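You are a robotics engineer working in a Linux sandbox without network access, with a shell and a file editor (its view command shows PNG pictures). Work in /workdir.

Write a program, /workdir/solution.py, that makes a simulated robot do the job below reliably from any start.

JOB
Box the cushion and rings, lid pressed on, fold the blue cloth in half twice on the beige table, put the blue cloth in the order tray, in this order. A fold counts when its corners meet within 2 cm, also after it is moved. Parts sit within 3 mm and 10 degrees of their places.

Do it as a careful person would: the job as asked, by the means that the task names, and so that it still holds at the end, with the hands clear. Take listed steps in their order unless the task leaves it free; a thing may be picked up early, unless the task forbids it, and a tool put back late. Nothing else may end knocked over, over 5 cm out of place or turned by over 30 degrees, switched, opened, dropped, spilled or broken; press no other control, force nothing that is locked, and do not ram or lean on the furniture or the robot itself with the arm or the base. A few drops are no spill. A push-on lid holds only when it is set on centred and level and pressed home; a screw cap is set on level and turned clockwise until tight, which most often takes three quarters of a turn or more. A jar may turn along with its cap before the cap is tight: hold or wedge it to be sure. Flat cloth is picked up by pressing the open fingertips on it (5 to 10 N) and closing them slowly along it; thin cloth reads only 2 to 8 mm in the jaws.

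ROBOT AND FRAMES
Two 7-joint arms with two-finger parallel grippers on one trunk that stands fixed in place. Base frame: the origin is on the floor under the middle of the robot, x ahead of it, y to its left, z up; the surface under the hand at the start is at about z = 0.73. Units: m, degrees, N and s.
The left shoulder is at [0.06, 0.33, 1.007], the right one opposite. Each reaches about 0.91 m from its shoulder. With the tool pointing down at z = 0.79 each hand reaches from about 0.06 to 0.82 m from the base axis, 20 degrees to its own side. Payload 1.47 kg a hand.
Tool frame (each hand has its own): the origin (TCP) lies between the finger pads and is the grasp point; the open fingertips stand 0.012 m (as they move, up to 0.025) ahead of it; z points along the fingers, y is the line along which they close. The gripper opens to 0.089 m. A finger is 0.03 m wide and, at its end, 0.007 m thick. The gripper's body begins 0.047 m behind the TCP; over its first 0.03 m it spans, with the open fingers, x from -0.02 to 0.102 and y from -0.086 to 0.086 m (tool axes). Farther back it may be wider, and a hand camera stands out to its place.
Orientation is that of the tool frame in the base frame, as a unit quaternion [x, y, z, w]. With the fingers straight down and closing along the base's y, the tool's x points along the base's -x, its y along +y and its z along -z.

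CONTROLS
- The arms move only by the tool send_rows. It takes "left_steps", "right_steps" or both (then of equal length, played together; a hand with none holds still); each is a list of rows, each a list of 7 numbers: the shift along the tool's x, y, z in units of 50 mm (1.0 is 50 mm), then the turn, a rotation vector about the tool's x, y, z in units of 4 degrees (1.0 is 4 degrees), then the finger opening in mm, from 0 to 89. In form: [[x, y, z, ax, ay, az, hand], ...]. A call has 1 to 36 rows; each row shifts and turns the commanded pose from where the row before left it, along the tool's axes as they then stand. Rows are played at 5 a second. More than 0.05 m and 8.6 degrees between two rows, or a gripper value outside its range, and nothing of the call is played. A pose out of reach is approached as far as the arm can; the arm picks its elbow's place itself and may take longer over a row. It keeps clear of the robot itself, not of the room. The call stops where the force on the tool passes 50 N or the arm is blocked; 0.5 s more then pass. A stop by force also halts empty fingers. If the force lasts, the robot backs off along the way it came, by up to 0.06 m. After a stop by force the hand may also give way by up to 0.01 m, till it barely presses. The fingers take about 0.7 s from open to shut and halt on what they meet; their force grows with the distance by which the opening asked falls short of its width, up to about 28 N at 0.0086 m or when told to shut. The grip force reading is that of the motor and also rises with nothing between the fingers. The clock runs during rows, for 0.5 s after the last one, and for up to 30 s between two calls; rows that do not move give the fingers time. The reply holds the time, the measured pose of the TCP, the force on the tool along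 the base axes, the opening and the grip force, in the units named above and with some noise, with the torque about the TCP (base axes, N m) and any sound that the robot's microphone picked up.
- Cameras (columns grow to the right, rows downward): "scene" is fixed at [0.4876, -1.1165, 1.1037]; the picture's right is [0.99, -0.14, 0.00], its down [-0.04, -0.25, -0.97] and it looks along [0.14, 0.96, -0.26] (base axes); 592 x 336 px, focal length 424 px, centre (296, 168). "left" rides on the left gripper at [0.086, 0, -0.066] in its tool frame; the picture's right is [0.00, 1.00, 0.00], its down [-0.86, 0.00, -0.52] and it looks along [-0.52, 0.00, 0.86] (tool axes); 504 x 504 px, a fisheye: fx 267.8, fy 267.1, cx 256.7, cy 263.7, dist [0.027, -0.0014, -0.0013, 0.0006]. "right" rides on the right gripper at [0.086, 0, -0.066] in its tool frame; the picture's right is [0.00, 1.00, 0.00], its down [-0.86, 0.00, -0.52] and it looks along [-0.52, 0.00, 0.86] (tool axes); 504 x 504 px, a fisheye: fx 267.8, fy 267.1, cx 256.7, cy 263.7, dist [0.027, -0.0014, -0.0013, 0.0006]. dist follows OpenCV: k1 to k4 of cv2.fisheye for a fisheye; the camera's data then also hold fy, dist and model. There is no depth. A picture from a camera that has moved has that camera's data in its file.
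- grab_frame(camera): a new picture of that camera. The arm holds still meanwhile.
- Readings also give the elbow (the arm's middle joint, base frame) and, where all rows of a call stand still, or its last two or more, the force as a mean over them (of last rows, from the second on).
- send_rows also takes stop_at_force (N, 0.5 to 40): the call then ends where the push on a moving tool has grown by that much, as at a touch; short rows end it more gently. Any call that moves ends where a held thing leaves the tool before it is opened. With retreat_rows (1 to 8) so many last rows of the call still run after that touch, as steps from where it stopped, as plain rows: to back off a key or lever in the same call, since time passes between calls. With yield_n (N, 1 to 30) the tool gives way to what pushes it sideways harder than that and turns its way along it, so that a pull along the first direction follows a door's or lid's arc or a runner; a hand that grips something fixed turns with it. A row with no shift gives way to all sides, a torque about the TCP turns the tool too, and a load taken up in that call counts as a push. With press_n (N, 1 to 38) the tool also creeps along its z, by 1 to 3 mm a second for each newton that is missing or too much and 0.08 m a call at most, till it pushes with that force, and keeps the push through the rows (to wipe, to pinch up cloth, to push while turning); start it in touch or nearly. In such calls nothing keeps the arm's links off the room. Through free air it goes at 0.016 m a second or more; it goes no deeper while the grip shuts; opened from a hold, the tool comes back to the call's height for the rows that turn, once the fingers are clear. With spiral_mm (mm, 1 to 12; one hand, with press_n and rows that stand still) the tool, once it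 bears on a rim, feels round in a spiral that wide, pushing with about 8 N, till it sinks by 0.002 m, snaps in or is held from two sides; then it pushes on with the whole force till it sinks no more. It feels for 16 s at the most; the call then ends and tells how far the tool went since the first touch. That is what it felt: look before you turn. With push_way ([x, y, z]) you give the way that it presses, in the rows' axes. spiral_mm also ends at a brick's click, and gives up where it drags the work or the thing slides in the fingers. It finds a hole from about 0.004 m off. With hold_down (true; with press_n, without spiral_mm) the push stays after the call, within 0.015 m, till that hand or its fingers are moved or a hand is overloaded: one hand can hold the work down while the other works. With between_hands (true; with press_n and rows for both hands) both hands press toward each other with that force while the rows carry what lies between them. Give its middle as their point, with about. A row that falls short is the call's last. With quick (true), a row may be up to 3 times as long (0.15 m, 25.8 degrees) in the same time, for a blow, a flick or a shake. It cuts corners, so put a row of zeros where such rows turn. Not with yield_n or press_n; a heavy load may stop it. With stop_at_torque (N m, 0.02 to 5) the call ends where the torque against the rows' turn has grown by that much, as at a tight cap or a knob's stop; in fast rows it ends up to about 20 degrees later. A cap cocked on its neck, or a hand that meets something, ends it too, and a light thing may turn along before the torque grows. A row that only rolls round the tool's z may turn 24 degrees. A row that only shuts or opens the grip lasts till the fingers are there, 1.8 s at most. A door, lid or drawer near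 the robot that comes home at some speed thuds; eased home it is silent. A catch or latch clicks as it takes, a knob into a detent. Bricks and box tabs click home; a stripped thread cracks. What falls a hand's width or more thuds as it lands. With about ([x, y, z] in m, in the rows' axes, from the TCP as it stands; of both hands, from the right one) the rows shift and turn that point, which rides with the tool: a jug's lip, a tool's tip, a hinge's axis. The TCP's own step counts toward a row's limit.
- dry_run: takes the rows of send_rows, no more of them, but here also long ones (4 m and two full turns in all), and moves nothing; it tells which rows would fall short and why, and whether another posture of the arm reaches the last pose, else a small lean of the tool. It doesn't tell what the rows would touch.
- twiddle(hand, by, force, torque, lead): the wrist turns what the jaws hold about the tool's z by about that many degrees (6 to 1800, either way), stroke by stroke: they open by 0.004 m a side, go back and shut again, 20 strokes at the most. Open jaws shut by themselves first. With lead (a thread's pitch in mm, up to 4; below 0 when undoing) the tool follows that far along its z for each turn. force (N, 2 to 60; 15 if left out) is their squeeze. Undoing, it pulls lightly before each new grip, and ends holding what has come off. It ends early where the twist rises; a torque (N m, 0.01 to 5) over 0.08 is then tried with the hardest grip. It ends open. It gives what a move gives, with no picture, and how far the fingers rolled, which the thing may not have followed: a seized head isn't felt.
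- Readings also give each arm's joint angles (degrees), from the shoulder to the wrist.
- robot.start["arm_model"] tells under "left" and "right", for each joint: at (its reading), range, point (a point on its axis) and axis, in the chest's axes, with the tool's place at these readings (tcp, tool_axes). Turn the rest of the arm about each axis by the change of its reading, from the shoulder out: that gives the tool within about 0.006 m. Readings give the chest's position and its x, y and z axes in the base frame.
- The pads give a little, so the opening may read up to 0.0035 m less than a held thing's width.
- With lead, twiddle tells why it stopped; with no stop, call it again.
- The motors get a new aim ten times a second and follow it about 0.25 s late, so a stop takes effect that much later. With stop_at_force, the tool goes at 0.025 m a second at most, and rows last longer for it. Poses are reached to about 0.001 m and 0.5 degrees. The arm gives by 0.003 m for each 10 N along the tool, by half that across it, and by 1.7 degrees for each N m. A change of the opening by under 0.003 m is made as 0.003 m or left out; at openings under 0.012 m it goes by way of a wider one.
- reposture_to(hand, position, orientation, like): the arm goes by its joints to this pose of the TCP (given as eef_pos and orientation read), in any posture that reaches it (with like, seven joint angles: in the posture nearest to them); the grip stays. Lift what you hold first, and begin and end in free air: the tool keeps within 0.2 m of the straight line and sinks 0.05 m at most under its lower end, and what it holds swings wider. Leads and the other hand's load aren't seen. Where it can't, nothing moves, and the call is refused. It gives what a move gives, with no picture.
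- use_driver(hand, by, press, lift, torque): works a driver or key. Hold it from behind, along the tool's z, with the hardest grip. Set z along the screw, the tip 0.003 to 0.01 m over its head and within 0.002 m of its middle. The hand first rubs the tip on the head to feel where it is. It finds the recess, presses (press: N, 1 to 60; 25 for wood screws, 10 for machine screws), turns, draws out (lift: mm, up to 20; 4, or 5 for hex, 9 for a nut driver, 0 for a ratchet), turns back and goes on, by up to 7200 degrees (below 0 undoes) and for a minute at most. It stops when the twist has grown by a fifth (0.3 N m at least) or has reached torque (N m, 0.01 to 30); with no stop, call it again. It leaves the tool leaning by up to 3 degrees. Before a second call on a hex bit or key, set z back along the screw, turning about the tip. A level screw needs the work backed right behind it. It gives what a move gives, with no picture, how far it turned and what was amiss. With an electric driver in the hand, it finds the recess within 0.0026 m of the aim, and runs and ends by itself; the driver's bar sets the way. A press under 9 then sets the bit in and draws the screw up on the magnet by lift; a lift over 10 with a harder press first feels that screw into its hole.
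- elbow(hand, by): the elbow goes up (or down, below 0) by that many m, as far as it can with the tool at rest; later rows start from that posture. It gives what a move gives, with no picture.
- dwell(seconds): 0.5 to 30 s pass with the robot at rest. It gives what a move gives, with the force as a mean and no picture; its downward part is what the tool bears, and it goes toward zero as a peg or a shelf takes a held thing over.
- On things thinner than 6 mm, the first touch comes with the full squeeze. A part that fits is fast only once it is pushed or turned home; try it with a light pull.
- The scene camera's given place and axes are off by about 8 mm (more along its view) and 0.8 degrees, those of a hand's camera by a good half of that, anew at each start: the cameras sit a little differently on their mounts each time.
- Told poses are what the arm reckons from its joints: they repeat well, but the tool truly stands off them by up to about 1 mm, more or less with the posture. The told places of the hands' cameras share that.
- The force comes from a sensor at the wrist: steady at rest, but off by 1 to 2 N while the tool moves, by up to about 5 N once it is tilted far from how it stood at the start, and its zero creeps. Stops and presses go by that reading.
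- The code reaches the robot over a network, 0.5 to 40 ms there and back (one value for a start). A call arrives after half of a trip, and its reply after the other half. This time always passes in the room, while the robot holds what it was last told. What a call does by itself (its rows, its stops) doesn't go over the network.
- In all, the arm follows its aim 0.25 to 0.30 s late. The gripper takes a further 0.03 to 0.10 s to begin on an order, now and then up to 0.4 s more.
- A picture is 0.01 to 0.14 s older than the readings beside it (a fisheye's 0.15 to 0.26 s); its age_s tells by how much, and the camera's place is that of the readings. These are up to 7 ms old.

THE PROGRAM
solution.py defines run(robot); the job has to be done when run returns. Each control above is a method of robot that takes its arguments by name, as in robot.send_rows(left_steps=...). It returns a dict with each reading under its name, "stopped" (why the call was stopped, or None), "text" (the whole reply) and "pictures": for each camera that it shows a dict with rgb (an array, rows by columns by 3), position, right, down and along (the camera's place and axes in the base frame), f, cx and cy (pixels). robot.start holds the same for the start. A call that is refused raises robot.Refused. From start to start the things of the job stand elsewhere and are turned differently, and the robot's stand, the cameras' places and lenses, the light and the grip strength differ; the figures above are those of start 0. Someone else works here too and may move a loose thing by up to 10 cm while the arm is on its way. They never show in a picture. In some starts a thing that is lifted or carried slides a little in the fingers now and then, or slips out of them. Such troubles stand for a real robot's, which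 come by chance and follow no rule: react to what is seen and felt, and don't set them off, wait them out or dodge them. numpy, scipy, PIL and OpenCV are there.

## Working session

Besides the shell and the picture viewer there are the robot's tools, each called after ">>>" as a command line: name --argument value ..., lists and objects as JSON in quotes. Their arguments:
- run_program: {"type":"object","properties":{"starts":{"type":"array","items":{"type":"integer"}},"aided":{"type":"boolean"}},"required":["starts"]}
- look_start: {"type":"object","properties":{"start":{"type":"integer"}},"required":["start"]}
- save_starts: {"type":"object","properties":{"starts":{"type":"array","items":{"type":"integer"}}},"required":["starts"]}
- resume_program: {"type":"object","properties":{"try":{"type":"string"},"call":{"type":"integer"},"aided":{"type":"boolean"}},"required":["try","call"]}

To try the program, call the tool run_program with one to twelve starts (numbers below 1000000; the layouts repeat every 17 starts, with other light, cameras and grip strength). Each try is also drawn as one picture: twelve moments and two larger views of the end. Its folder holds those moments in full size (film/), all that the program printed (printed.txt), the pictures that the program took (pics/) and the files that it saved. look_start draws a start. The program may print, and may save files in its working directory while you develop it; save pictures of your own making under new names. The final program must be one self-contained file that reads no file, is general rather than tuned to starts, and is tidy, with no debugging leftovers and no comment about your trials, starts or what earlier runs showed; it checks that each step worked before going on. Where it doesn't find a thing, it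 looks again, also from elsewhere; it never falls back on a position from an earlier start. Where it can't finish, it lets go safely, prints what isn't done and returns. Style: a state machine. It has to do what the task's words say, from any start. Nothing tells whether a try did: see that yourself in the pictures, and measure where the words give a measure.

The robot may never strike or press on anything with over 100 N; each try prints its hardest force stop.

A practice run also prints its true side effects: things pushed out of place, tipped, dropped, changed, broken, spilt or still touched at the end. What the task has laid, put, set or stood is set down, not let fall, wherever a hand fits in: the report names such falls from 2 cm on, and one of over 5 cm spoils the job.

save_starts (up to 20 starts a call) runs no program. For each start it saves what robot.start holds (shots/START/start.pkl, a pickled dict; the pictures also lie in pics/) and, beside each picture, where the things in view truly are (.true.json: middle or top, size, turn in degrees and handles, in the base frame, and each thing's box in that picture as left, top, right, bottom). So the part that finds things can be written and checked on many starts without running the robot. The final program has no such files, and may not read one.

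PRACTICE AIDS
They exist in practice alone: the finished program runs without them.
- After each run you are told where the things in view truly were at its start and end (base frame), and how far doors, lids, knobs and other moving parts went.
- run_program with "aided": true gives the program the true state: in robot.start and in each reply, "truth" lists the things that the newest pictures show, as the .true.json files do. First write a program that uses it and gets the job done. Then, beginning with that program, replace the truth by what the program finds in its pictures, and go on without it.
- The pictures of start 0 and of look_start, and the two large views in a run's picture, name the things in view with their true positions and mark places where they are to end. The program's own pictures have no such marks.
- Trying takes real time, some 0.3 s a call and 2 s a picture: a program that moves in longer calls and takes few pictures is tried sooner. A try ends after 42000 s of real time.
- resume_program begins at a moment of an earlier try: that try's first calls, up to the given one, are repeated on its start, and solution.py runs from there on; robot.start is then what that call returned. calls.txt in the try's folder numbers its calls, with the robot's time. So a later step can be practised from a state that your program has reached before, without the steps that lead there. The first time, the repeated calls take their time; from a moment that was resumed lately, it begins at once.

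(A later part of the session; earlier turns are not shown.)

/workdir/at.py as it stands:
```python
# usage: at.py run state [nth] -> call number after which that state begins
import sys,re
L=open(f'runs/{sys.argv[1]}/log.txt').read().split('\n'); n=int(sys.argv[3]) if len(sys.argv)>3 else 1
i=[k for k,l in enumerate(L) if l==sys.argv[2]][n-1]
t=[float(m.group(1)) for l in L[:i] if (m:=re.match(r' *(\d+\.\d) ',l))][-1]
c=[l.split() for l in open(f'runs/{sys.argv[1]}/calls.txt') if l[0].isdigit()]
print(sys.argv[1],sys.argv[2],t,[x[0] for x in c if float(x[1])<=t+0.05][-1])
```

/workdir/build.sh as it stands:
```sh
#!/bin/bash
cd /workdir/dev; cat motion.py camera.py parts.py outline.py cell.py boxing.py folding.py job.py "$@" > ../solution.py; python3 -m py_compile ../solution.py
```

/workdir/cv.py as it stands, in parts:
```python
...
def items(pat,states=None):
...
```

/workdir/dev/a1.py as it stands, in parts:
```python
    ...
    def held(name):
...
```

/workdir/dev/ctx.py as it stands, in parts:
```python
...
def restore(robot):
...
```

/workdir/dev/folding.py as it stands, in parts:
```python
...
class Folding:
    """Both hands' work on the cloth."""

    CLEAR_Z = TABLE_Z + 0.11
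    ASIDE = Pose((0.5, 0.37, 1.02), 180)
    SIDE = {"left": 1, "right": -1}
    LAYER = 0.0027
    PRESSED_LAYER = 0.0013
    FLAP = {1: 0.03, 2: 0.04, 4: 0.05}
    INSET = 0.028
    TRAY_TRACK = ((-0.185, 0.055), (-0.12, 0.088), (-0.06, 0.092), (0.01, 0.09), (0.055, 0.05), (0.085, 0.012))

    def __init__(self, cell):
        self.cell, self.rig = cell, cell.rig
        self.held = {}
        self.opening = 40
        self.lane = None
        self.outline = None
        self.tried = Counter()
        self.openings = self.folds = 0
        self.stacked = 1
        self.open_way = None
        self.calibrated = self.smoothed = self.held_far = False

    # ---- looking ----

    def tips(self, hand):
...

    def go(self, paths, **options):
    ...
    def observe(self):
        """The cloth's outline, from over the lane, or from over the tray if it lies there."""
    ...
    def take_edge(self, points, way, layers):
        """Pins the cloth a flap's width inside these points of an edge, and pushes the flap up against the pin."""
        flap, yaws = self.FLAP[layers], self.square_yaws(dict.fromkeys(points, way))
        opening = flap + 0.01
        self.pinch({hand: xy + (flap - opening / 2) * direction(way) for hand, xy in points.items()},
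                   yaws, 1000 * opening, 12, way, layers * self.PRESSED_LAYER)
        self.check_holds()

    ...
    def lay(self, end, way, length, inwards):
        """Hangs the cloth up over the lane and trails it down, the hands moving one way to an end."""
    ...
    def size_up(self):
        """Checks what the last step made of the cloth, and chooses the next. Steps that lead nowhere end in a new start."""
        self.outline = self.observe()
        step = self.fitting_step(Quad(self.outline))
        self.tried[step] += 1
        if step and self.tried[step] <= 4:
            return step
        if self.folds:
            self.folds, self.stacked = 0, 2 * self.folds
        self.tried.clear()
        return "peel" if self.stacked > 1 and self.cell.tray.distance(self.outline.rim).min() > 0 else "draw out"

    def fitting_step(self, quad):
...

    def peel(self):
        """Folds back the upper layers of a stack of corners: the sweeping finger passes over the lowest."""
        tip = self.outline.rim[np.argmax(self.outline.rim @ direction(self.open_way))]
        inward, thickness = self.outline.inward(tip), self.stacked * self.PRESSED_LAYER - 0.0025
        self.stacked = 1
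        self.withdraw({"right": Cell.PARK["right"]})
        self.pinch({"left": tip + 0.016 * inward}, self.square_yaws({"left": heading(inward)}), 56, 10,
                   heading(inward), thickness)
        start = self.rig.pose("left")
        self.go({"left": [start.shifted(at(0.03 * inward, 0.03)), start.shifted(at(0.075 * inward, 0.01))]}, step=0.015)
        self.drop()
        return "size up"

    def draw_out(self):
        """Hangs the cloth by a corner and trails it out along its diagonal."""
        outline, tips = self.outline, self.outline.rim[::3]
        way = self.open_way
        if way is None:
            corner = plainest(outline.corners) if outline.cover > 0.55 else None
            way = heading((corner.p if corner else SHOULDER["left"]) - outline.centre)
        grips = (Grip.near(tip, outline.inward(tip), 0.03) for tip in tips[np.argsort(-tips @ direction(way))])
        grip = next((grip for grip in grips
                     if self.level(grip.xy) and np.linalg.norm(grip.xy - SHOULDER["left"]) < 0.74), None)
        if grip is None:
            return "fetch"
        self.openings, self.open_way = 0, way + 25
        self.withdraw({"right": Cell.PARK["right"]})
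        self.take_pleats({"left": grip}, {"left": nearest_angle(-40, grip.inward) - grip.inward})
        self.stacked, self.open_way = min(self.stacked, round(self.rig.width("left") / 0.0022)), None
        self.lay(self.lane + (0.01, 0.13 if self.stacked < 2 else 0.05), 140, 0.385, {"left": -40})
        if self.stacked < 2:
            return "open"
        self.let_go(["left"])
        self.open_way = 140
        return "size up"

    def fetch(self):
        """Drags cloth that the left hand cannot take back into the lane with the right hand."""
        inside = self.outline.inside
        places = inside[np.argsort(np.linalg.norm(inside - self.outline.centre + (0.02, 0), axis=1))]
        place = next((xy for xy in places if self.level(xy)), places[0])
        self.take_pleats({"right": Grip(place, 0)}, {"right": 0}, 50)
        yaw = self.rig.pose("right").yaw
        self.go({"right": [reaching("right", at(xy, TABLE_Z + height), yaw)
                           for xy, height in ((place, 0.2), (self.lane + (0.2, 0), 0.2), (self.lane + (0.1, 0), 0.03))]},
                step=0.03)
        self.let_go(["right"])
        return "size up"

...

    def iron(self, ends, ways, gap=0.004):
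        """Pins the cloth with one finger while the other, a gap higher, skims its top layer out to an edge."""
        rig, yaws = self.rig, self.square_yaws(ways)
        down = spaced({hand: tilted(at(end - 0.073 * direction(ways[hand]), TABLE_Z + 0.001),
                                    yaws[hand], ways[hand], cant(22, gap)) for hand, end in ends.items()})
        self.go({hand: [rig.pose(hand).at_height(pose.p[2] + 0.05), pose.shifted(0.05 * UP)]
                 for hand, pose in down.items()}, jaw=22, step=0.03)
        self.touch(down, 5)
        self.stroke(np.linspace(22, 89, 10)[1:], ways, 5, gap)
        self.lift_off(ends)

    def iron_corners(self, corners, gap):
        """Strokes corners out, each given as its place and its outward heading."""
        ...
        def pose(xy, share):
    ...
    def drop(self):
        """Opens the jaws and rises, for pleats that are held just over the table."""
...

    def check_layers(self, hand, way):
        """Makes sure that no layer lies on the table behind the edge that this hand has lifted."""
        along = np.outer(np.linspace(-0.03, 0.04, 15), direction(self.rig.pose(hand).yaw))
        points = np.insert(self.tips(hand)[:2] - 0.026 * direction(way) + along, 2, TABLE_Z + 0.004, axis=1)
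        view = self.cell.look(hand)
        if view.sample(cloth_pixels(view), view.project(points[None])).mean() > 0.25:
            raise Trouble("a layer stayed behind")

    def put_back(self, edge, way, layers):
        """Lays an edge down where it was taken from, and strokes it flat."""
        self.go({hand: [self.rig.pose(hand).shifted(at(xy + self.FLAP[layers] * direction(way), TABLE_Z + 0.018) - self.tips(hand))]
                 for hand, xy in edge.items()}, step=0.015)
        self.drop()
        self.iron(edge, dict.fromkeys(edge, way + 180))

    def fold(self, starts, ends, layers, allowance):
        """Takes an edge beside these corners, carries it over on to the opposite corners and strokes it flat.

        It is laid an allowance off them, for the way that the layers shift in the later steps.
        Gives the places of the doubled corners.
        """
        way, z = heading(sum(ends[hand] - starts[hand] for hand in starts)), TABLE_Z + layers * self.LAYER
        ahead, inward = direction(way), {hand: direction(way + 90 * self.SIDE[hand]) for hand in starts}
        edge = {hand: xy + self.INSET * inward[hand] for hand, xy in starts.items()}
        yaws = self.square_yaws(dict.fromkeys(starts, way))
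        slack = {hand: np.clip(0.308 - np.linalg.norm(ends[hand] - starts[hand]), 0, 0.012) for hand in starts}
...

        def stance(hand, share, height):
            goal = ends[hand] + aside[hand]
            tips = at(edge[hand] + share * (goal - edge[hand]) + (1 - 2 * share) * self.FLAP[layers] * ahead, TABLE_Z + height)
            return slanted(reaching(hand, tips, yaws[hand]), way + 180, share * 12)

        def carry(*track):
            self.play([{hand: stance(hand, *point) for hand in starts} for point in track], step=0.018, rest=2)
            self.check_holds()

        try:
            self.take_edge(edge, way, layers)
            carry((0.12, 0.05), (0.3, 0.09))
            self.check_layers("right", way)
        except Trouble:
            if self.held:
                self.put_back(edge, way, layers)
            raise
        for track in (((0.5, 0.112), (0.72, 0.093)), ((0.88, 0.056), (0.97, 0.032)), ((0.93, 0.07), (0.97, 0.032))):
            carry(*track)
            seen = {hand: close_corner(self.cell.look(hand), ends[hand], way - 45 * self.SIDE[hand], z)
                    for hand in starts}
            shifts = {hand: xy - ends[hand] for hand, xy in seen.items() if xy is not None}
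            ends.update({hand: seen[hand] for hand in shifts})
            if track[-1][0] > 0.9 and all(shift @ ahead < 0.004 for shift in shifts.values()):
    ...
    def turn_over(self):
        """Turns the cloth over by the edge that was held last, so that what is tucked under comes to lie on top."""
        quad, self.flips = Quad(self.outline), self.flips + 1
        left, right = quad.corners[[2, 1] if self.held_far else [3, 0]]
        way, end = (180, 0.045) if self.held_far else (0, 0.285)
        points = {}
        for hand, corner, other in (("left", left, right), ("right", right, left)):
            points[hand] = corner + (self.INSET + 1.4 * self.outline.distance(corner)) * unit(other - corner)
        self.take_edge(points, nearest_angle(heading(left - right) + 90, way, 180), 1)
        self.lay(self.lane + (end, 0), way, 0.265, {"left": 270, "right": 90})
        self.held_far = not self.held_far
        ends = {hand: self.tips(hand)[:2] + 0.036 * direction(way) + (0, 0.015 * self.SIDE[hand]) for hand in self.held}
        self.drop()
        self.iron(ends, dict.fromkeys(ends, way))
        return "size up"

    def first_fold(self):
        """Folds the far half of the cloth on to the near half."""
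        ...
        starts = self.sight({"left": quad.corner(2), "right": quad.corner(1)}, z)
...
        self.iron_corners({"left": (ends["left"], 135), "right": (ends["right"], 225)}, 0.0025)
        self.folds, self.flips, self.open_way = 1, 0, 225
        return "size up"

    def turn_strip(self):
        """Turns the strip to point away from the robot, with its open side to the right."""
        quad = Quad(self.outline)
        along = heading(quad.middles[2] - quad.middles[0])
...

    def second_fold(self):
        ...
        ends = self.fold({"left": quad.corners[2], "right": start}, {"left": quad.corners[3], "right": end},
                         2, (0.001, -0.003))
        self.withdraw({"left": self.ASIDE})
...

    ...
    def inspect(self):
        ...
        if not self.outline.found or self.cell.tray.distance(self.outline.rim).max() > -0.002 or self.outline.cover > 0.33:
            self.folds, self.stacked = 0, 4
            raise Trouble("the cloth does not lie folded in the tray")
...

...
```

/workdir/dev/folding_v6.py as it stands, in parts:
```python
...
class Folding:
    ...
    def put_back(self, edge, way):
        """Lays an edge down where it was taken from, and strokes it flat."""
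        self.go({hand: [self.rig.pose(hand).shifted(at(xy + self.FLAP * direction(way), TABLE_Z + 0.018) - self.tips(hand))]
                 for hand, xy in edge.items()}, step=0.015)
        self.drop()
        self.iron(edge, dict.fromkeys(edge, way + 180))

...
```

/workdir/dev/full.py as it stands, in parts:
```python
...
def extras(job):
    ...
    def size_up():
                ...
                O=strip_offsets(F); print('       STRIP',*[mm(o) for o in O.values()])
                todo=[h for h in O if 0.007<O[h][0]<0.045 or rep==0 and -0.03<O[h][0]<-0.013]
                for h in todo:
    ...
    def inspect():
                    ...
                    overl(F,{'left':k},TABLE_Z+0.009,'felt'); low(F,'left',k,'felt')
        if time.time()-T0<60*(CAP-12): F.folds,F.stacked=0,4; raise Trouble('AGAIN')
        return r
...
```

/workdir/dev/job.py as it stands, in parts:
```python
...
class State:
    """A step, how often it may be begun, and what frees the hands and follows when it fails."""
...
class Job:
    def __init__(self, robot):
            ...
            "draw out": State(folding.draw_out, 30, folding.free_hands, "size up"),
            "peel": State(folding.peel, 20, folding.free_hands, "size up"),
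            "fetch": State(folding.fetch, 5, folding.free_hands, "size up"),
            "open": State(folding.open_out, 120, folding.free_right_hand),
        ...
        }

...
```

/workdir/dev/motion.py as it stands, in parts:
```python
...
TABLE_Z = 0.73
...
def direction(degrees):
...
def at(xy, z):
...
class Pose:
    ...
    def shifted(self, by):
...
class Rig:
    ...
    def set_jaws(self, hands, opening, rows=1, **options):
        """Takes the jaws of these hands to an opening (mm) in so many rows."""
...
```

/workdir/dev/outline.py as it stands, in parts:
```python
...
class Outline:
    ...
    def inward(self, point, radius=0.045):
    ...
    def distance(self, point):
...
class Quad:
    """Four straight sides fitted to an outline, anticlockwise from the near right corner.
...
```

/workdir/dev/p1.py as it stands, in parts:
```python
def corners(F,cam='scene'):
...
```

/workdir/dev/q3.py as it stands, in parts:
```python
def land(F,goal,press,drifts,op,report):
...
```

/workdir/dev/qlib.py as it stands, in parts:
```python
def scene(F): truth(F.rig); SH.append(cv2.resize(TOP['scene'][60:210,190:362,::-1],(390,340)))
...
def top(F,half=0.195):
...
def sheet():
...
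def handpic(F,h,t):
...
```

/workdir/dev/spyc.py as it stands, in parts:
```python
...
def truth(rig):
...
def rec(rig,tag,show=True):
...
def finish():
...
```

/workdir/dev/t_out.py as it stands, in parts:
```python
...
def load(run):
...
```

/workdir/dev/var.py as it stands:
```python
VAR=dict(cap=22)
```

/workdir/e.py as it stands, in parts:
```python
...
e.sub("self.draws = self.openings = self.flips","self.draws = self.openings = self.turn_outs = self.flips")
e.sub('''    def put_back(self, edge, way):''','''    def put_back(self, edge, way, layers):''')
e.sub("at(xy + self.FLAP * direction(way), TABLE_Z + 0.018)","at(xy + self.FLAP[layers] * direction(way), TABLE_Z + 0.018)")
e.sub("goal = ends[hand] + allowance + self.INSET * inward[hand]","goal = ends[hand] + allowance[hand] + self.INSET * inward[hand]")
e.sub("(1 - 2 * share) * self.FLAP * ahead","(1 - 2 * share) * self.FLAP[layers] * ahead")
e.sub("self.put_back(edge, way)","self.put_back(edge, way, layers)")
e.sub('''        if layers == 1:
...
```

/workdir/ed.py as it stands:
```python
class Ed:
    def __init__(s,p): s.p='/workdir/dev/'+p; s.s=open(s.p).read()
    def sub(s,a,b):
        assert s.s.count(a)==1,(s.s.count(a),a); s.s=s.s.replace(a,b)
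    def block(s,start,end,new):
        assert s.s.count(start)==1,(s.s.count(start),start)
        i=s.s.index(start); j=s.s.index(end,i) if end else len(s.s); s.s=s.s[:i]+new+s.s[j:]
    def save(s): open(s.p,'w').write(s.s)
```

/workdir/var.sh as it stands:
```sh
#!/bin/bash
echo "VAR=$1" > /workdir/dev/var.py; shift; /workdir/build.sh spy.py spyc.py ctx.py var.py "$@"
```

View /workdir/v/a.png

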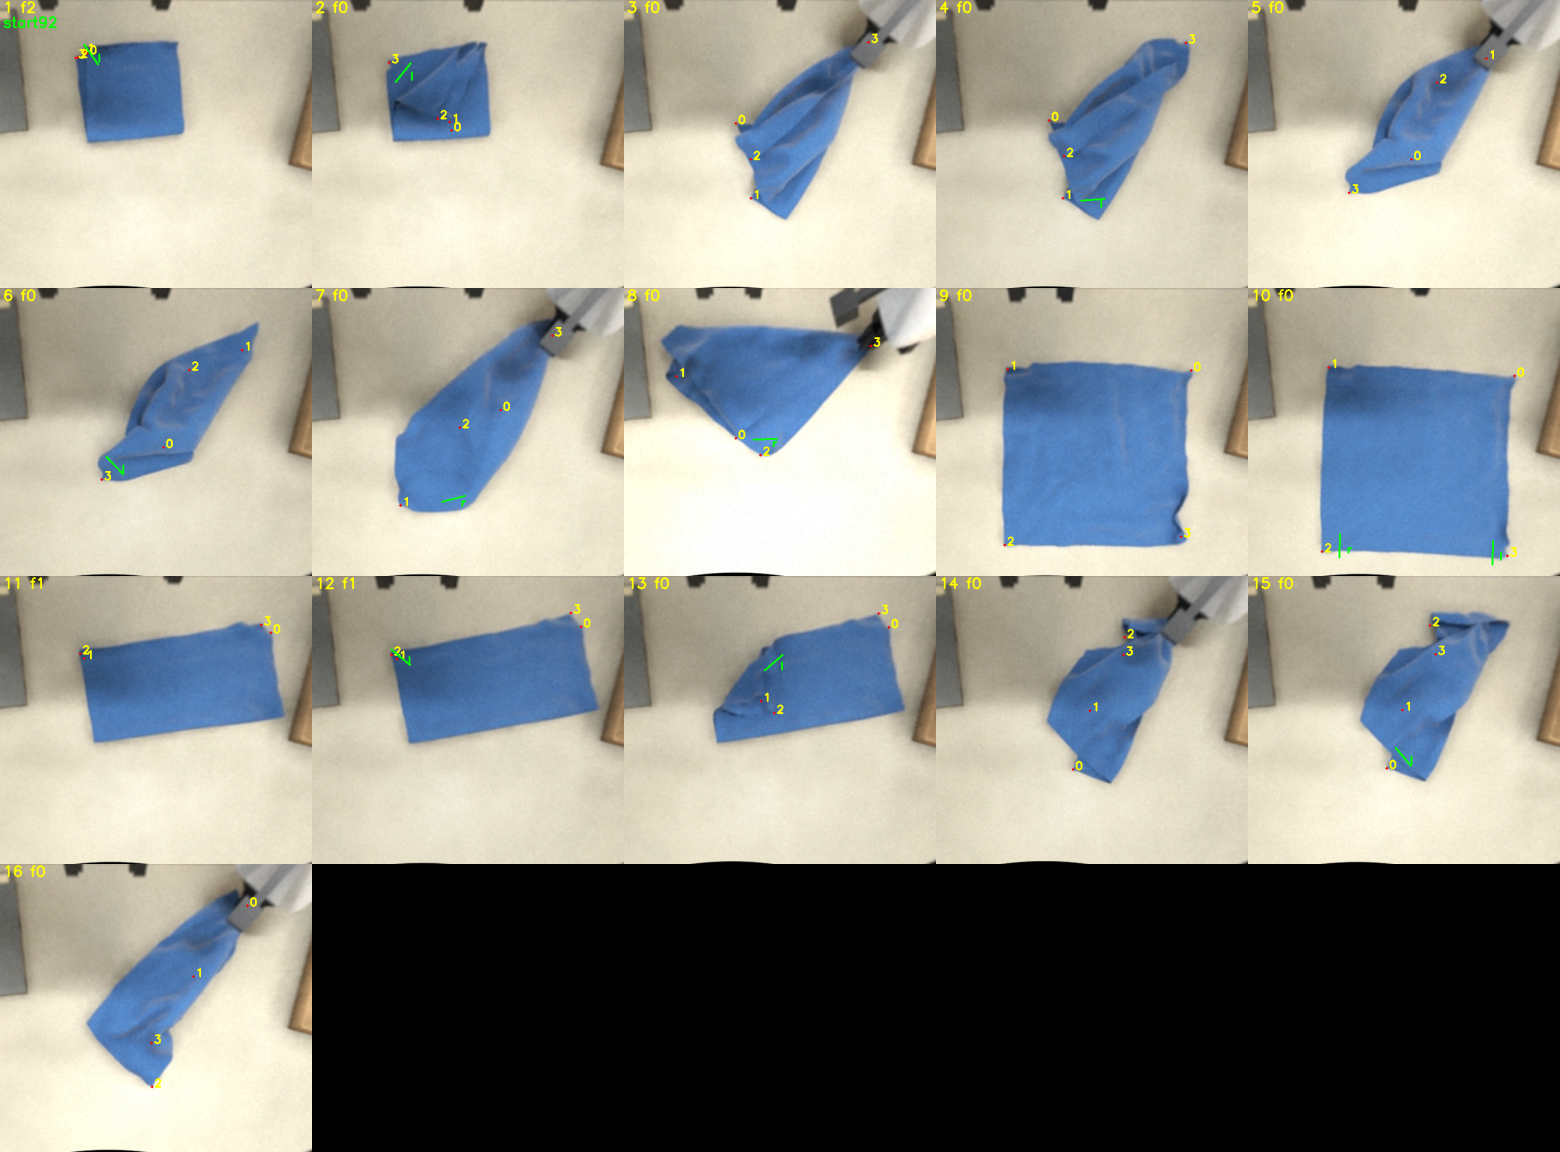

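```bash
cd /workdir && cat > f1f.py <<'EOF'
import pickle,glob,sys,numpy as np
mm=lambda v:','.join(map(str,(np.atleast_1d(v)*1000).round().astype(int)))
for f in sorted(sum((glob.glob(f'runs/{n}_*/rec.pkl') for n in sys.argv[1:]),[])):
    R=[r for r in pickle.load(open(f,'rb')) if r['state']=='first_fold']
    idx=[i for i,r in enumerate(R) if r['tag']=='before']+[len(R)]
    for a,b in zip(idx,idx[1:]):
        S=R[a:b]; T={}
        for r in S: T.setdefault(r['tag'],[]).append(r)
        if len(T.get('ironed',[]))<2: continue
        C0=S[0]['C']; land=T['landed'][0]; pin=T['pinched'][0]
        for (i,j),h in zip(S[0]['pairs'],('right','left')):
            o=lambda r:mm((r['C'][j]-r['C'][i])[:2]).ljust(8)+'s'+mm(r['C'][i,0]-C0[i,0]).ljust(4)
            print(f"{f[5:8]}_{f.split('start')[1][:3].strip('/')}{h[0]}".ljust(9),'pinch',mm(pin['C'][j]-pin['tips'][h]).ljust(11),'land',mm(land['C'][j]-land['tips'][h]).ljust(11),'tip',mm((land['tips'][h]-land['C'][i])[:2]).ljust(7),'|',o(T['dropped'][0]),'|',o(T['ironed'][0]),'|',o(T['ironed'][1]))
EOF
python3 f1f.py 121 127
```

```text
121_100r  pinch 0,6,17      land -4,5,16     tip 22,36   | -7,13   s-1   | -9,11   s-2   | -9,9    s-2  
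121_100l  pinch 0,26,4      land -2,26,5     tip 31,-27  | 12,0    s1    | 1,2     s-13  | 1,4     s-14 
121_100r  pinch 2,-19,10    land -1,-16,14   tip 38,30   | 9,8     s-67  | 0,8     s-69  | -1,8    s-68 
121_100l  pinch 0,25,9      land -3,26,10    tip 22,-35  | 3,0     s10   | 4,2     s9    | 2,6     s11  
121_102r  pinch 1,-29,10    land -3,-29,10   tip 32,32   | 1,5     s1    | -8,10   s-8   | -12,11  s-13 
121_102l  pinch 3,17,27     land -5,17,27    tip 25,-27  | -3,2    s2    | -3,3    s1    | -2,4    s0   
121_103r  pinch -1,-22,27   land -8,-22,26   tip 25,25   | -18,11  s-11  | -20,5   s-11  | -20,4   s-11 
121_103l  pinch 4,17,13     land 0,17,14     tip 25,-30  | 57,-20  s-6   | -17,1   s-8   | -18,2   s-7  
121_104r  pinch 2,-21,5     land 0,-19,12    tip 23,32   | -1,12   s-28  | -14,14  s-30  | -15,12  s-29 
121_104l  pinch 0,23,8      land -2,23,8     tip 26,-22  | 0,2     s0    | -5,4    s-1   | -7,8    s-2  
121_104r  pinch 4,-20,18    land -3,-16,22   tip 20,33   | 62,8    s-41  | -27,17  s-47  | -27,17  s-48 
121_104l  pinch 0,27,8      land -2,26,9     tip 23,-8   | 39,17   s5    | -35,12  s7    | -36,13  s6   
121_104r  pinch 6,-23,18    land -5,-16,26   tip 15,35   | -15,10  s-27  | -16,4   s-33  | -20,10  s-46 
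121_104l  pinch 7,28,25     land 0,1,2       tip 20,-12  | -54,2   s6    | -57,1   s4    | -53,-12 s3   
121_94r   pinch 3,-27,0     land 2,-28,2     tip 28,31   | 14,5    s3    | -3,6    s1    | -5,10   s-4  
121_94l   pinch 3,25,2      land 2,24,2      tip 25,-28  | 9,-1    s1    | -1,4    s1    | -14,-2  s-14 
121_95r   pinch 5,-27,5     land 4,-27,6     tip 24,31   | -1,6    s2    | -8,4    s-1   | -9,4    s-2  
121_95l   pinch 0,28,16     land -4,28,15    tip 31,-23  | 3,5     s1    | 3,7     s-1   | 2,7     s0   
121_96r   pinch 6,-25,5     land 4,-26,7     tip 28,29   | 45,5    s7    | -16,1   s1    | -24,-1  s0   
121_96l   pinch 3,2,38      land -8,2,37     tip 24,-25  | -13,-22 s-23  | -20,-3  s-25  | -20,-3  s-25 
121_96r   pinch 2,-25,11    land -2,-25,11   tip 28,36   | 3,5     s7    | -2,6    s7    | -2,4    s4   
121_96l   pinch -1,26,12    land -3,27,12    tip 29,-22  | 6,6     s8    | 5,3     s8    | 5,3     s6   
121_97r   pinch 1,-26,2     land 0,-26,2     tip 13,19   | 44,0    s4    | -17,4   s0    | -39,-2  s0   
121_97l   pinch 3,16,14     land -1,17,15    tip 31,-18  | 14,-3   s-36  | 1,9     s-38  | -3,11   s-54 
121_98r   pinch 1,-26,28    land -7,-25,27   tip 26,30   | 0,-4    s-1   | 0,-5    s-3   | -3,-4   s-2  
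121_98l   pinch 4,19,20     land -1,19,20    tip 26,-29  | 7,-1    s-4   | 0,1     s-21  | 0,3     s-27 
121_99r   pinch 3,-23,22    land -3,-23,22   tip 25,37   | -20,11  s1    | -23,10  s-1   | -27,9   s-2  
121_99l   pinch 0,24,1      land -1,25,3     tip 29,-24  | 11,3    s0    | 1,7     s-17  | 1,13    s-28 
121_99r   pinch 11,-21,8    land 8,-19,11    tip 28,30   | 3,9     s-24  | -1,8    s-27  | 1,5     s-56 
121_99l   pinch 2,24,4      land 0,23,4      tip 27,-24  | 3,5     s-6   | 1,7     s-16  | -2,-1   s-27 
127_92r   pinch 1,-26,7     land -1,-25,9    tip 32,26   | 63,3    s8    | 8,1     s7    | -8,-7   s5   
127_92l   pinch 2,17,20     land -3,17,19    tip 43,-32  | 64,-7   s-27  | 37,-17  s-49  | -14,-16 s-51 
```

```bash
cd /workdir && grep -h "second ironed" runs/121*/log.txt | cut -c25-90 | paste - - | sed 's/  */ /g'; python3 at.py 127_start92 "first fold"
```

```text
 -3,0,5 -2,-2,8 -2,9,6 slid 7,-1 XY 11 3D 11	 -2,0,4 -2,-3,7 -4,2,7 slid 5,0 XY 5 3D 8
 -5,2,3 304,-7,-1 312,0,-5 slid 3,-1 XY 317 3D 317	 -5,1,3 -4,-1,10 -2,7,19 slid 1,1 XY 8 3D 20
 -6,2,2 -5,-1,8 -4,6,19 slid 0,0 XY 7 3D 20	 -4,-1,3 -10,-2,16 5,16,24 slid 7,7 XY 23 3D 29
 -4,-2,3 -11,-4,14 1,12,24 slid 7,7 XY 20 3D 27	 1,-30,7 -3,-25,17 -2,-2,16 slid -5,-5 XY 30 3D 31
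 1,-30,6 -7,-25,15 -6,-7,15 slid -5,-7 XY 30 3D 31	 -8,-10,11 -3,-13,7 -1,10,18 slid 4,2 XY 23 3D 26
 -8,-9,10 -4,-12,5 -5,9,16 slid 4,1 XY 21 3D 24	 -18,-44,11 -12,-38,5 -9,-11,22 slid 0,4 XY 48 3D 49
 -18,-45,9 -25,-38,0 -11,-19,20 slid 0,4 XY 48 3D 49	 -13,53,5 -3,11,7 -4,0,27 slid -20,-20 XY 55 3D 58
 -14,52,0 -8,9,9 -20,-4,15 slid -20,-21 XY 56 3D 58	 0,-17,6 5,-22,6 24,-16,26 slid -7,6 XY 29 3D 39
 -2,-19,4 3,-23,5 26,-8,20 slid -19,-1 XY 30 3D 34	 7,-4,-1 -2,6,17 -5,-7,13 slid 3,13 XY 13 3D 22
 7,-3,-1 -2,4,17 -6,-8,11 slid 3,12 XY 14 3D 21	 0,20,-2 14,13,16 8,-9,23 slid 2,-2 XY 30 3D 39
 0,21,-1 7,2,18 4,-15,20 slid -16,-22 XY 36 3D 42	 -4,0,2 -13,0,12 6,-3,22 slid -15,6 XY 19 3D 23
 -4,1,1 -13,-5,10 -2,-10,20 slid -27,-4 XY 14 3D 22	 -12,0,8 -9,-6,12 5,22,16 slid -3,4 XY 31 3D 32
 -12,-2,6 -9,-8,9 -6,9,18 slid -27,-26 XY 17 3D 21	 1,-2,6 7,2,18 11,-2,17 slid 2,3 XY 11 3D 20
 1,-2,5 3,1,17 9,-3,16 slid 3,1 XY 9 3D 19	
127_start92 first fold 872.4 514
```

```bash
cd /workdir && python3 - <<'EOF'
from ed import Ed
e=Ed('folding.py')
e.sub('''    FLAP = {1: 0.03, 2: 0.04, 4: 0.05}
''','''    PINNED = 0.038
    FLAP = 0.046
    SKIM = 0.005
''')
e.sub('''        flap, yaws = self.FLAP[layers], self.square_yaws''','''        flap, yaws = self.PINNED, self.square_yaws''')
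e.sub('''    def check_layers(''','''    def tip_flap(self, way):
        """Opens the jaws on a flap that stands in them, pushes it over one way and strokes it flat."""
        rig, ahead = self.rig, direction(way)
        ends = {hand: self.tips(hand)[:2] + self.FLAP * ahead for hand in self.held}
        rig.set_jaws(ends, 13)
        self.held.clear()
        self.go({hand: [rig.pose(hand).shifted(at(along * ahead, up)) for along, up in ((0.045, 0), (0.06, 0.03))]
                 for hand in ends}, jaw=26, step=0.008)
        self.iron(ends, dict.fromkeys(ends, way), self.SKIM)

    def check_layers(''')
e.sub('''self.FLAP[layers] * direction(way), TABLE_Z + 0.018) - self.tips(hand))]
                 for hand, xy in edge.items()}, step=0.015)
        self.drop()
        self.iron(edge, dict.fromkeys(edge, way + 180))
''','''self.FLAP * direction(way), TABLE_Z + 0.018) - self.tips(hand))]
                 for hand, xy in edge.items()}, step=0.015)
        self.tip_flap(way + 180)
''')
e.sub("def put_back(self, edge, way, layers)","def put_back(self, edge, way)")
e.sub("self.put_back(edge, way, layers)","self.put_back(edge, way)")
e.sub("self.FLAP[layers] * ahead","self.FLAP * ahead")
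e.sub('''        self.drop()
        self.iron({hand: xy + aside[hand] for hand, xy in ends.items()}, dict.fromkeys(ends, way), 0.0015 + 0.002 * layers)
''','''        self.tip_flap(way)
''')
e.sub('''        slack = {hand: np.clip(0.308 - np.linalg.norm(ends[hand] - starts[hand]), 0, 0.012) for hand in starts}
        aside = {hand: allowance + self.INSET * inward[hand] - slack[hand] * ahead for hand in starts}
''','')
e.sub("ends[hand] + aside[hand]","ends[hand] + allowance + self.INSET * inward[hand]")
e.sub('''        ends = {hand: self.tips(hand)[:2] + 0.036 * direction(way) + (0, 0.015 * self.SIDE[hand]) for hand in self.held}
        self.drop()
        self.iron(ends, dict.fromkeys(ends, way))
''','''        self.tip_flap(way)
''')
e.sub("quad, self.flips = Quad(self.outline), self.flips + 1","quad = Quad(self.outline)")
e.sub("(180, 0.045) if self.held_far else (0, 0.285)","(180, 0.055) if self.held_far else (0, 0.275)")
e.sub("way, 0.265, {","way, 0.26, {")
e.sub('''        ends = self.fold(starts, {"left": quad.corners[3], "right": quad.corners[0]}, 1, (0.003, -0.001))
        self.iron_corners({"left": (ends["left"], 135), "right": (ends["right"], 225)}, 0.0025)
        self.folds, self.flips, self.open_way = 1, 0, 225
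''','''        self.fold(starts, {"left": quad.corners[3], "right": quad.corners[0]}, 1, (0.0, -0.001))
        self.folds, self.open_way = 1, 225
''')
e.sub("2, (0.001, -0.003))","2, (-0.005, -0.003))")
e.sub("def iron(self, ends, ways, gap=0.004)","def iron(self, ends, ways, gap)")
e.save()
EOF
cat > dev/q36.py <<'EOF'
def run(robot):
    job=restore(robot); F=job.folding; rig=F.rig
    for k,v in VAR.get('set',{}).items(): setattr(F,k,v)
    try:
        F.outline=F.observe()
        for n in ('tip_flap','iron'):
            def w(n=n,f=getattr(F,n)):
                def g(*a,**k):
                    rec(rig,n); scene(F); handpic(F,'left',n); handpic(F,'right',n); print('tips',[mm(F.tips(h)-truth(rig)[a]) for h,(a,b) in zip(('right','left'),LAST['pairs'])]); return f(*a,**k)
                setattr(F,n,g)
            w()
        F.first_fold(); scene(F); F.outline=F.observe(); top(F)
    except Trouble as e: print('TROUBLE',e)
    finally: sheet(); finish()
EOF
./var.sh "dict()" qlib.py mlib.py q36.py
```

```text
(no output)
```

>>> resume_program --try "127_start92" --call 514 --aided true

```text
start 92: the program ran to its end; ended at 928 s after 55 calls; force stops 0; side effects: none; picture: runs/128_start92/film.png
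truly, at the start (base frame, m): ring box middle [0.479, -0.032, 0.738], turned 5.0 degrees; ring cushion middle [0.529, -0.284, 0.747], turned -161.0 degrees; copper ring middle [0.385, -0.2, 0.75], turned -110.0 degrees; copper ring middle [0.526, -0.119, 0.741], turned -130.0 degrees; copper ring middle [0.311, -0.214, 0.75], turned 80.0 degrees; ring box lid middle [0.51, -0.215, 0.751], turned 177.0 degrees; blue cloth middle [0.482, 0.215, 0.746], its own corners [[0.531, 0.117, 0.731], [0.491, 0.215, 0.731], [0.406, 0.355, 0.731], [0.553, 0.213, 0.731]], 26% lying open; beige table top [0.646, 0.152, 0.73], turned 90.0 degrees; order tray top [0.44, 0.492, 0.734], turned -105.0 degrees; grey work board middle [0.38, -0.213, 0.737], turned -84.0 degrees; order tray middle [0.44, 0.492, 0.744], turned -105.0 degrees
truly, at the end (base frame, m): ring box middle [0.692, -0.252, 0.738], turned -2.0 degrees; ring box lid middle [0.692, -0.252, 0.762], turned 178.0 degrees; blue cloth middle [0.465, 0.152, 0.733], its own corners [[0.395, 0.311, 0.735], [0.383, 0.003, 0.741], [0.386, 0.005, 0.74], [0.404, 0.295, 0.736]], 50% lying open; beige table top [0.646, 0.152, 0.73], turned 90.0 degrees; order tray top [0.44, 0.492, 0.734], turned -105.0 degrees; order tray middle [0.44, 0.492, 0.744], turned -105.0 degrees; grey work board middle [0.38, -0.214, 0.737], turned -84.0 degrees
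```

```bash
cd /workdir; tail -n +3 runs/128_start92/log.txt | cut -c1-160
```

```text
 874.3 observe top1 cover 1.06 true [300, 310, 308, 309] quad [310, 313, 303, 306] flaw 11
 888.6 pinch l 2.7mm 28N r 2.7mm 28N
 896.8   first_ tip_flap 46,7,10 46,-19,23 slid 2,-2 6,-1
tips [[46, 29, 8], [48, -32, 9]]
 900.5   first_ iron     44,0,4 12,-24,2 slid 0,-2 5,-1
tips [[-14, 28, 36], [-10, -32, 39]]
 916.3   first_ ironed   3,2,-1 9,-16,1 slid -1,-1 1,1
 927.8 observe top2 cover 0.54 true [18, 308, 4, 291] quad [157, 319, 153, 305] flaw 6
END 857
```

View /workdir/runs/128_start92/sheet.png

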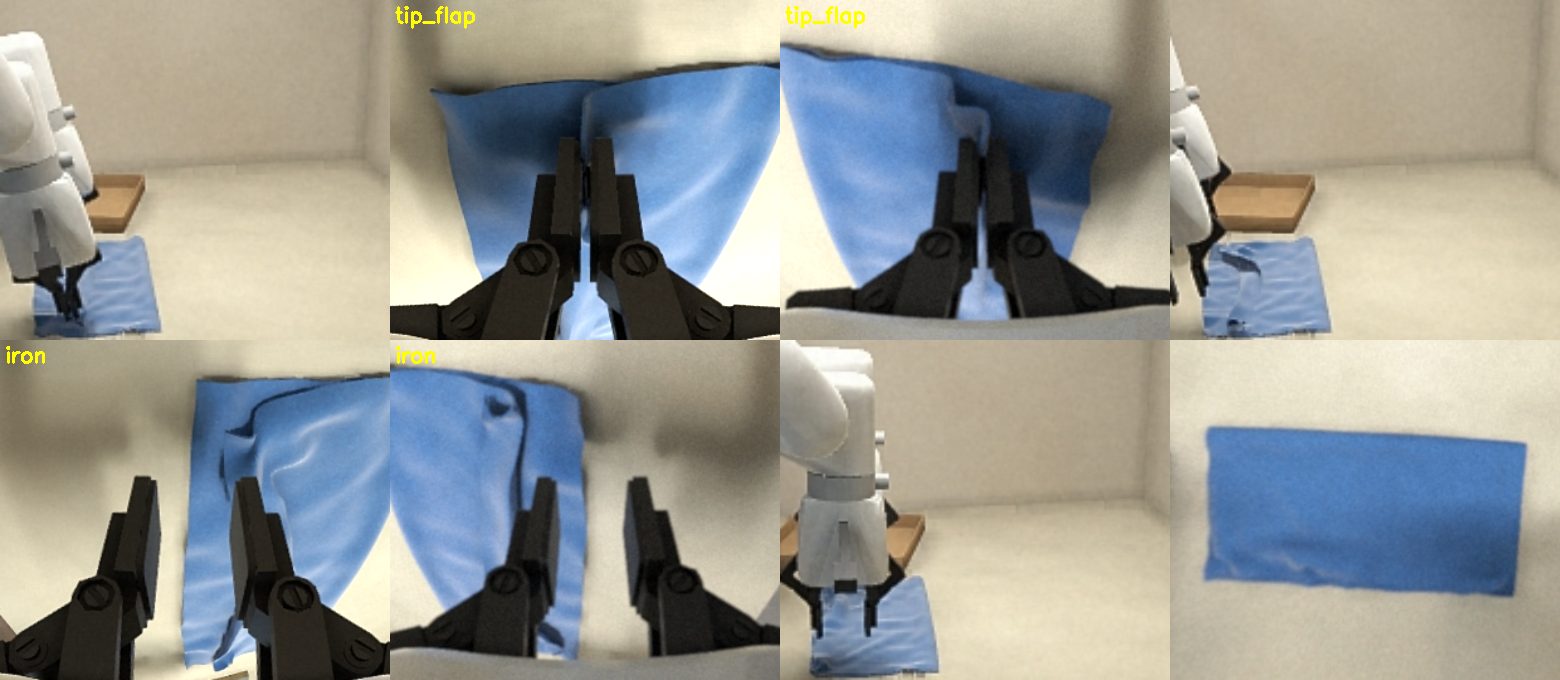

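```bash
cd /workdir && cp dev/folding.py dev/folding_v11.py && python3 - <<'EOF'
from ed import Ed
e=Ed('folding.py')
e.block('    def peel(self):','    def draw_out','')
e.sub('''        if self.folds:
            self.folds, self.stacked = 0, 2 * self.folds
        self.tried.clear()
        return "peel" if self.stacked > 1 and self.cell.tray.distance(self.outline.rim).min() > 0 else "draw out"
''','''        self.folds, self.tried = 0, Counter()
        return "draw out"
''')
e.block('        self.stacked, self.open_way = min(','    def fetch','''        self.open_way = None
        self.lay(self.lane + (0.01, 0.13), 140, 0.385, {"left": -40})
        return "open"

''')
e.sub("        self.stacked = 1\n","")
e.sub("self.folds, self.stacked = 0, 4","self.folds = 0")
e.sub('''        self.fold(starts, {"left": quad.corners[3], "right": quad.corners[0]}, 1, (0.0, -0.001))
''','''        ends = self.fold(starts, {"left": quad.corners[3], "right": quad.corners[0]}, 1, (-0.001, 0.0))
        self.iron_corners({"left": (ends["left"], 120), "right": (ends["right"], 240)}, 0.004)
''')
e.save()
e=Ed('job.py'); e.sub('''            "peel": State(folding.peel, 20, folding.free_hands, "size up"),
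''',''); e.save()
e=Ed('full.py'); e.sub("F.folds,F.stacked=0,4","F.folds=0"); e.sub(" or rep==0 and -0.03<O[h][0]<-0.013",""); e.save()
EOF
./build.sh spy.py spyc.py full.py; grep -n "stacked\|flips\|draws" dev/folding.py
```

```text
206:        """Presses the open fingertips evenly down and draws them together, or sweeps one towards the other."""
642:        """Squeezes the corner where the creases meet, and draws the cloth low over a corner of the tray."""
```

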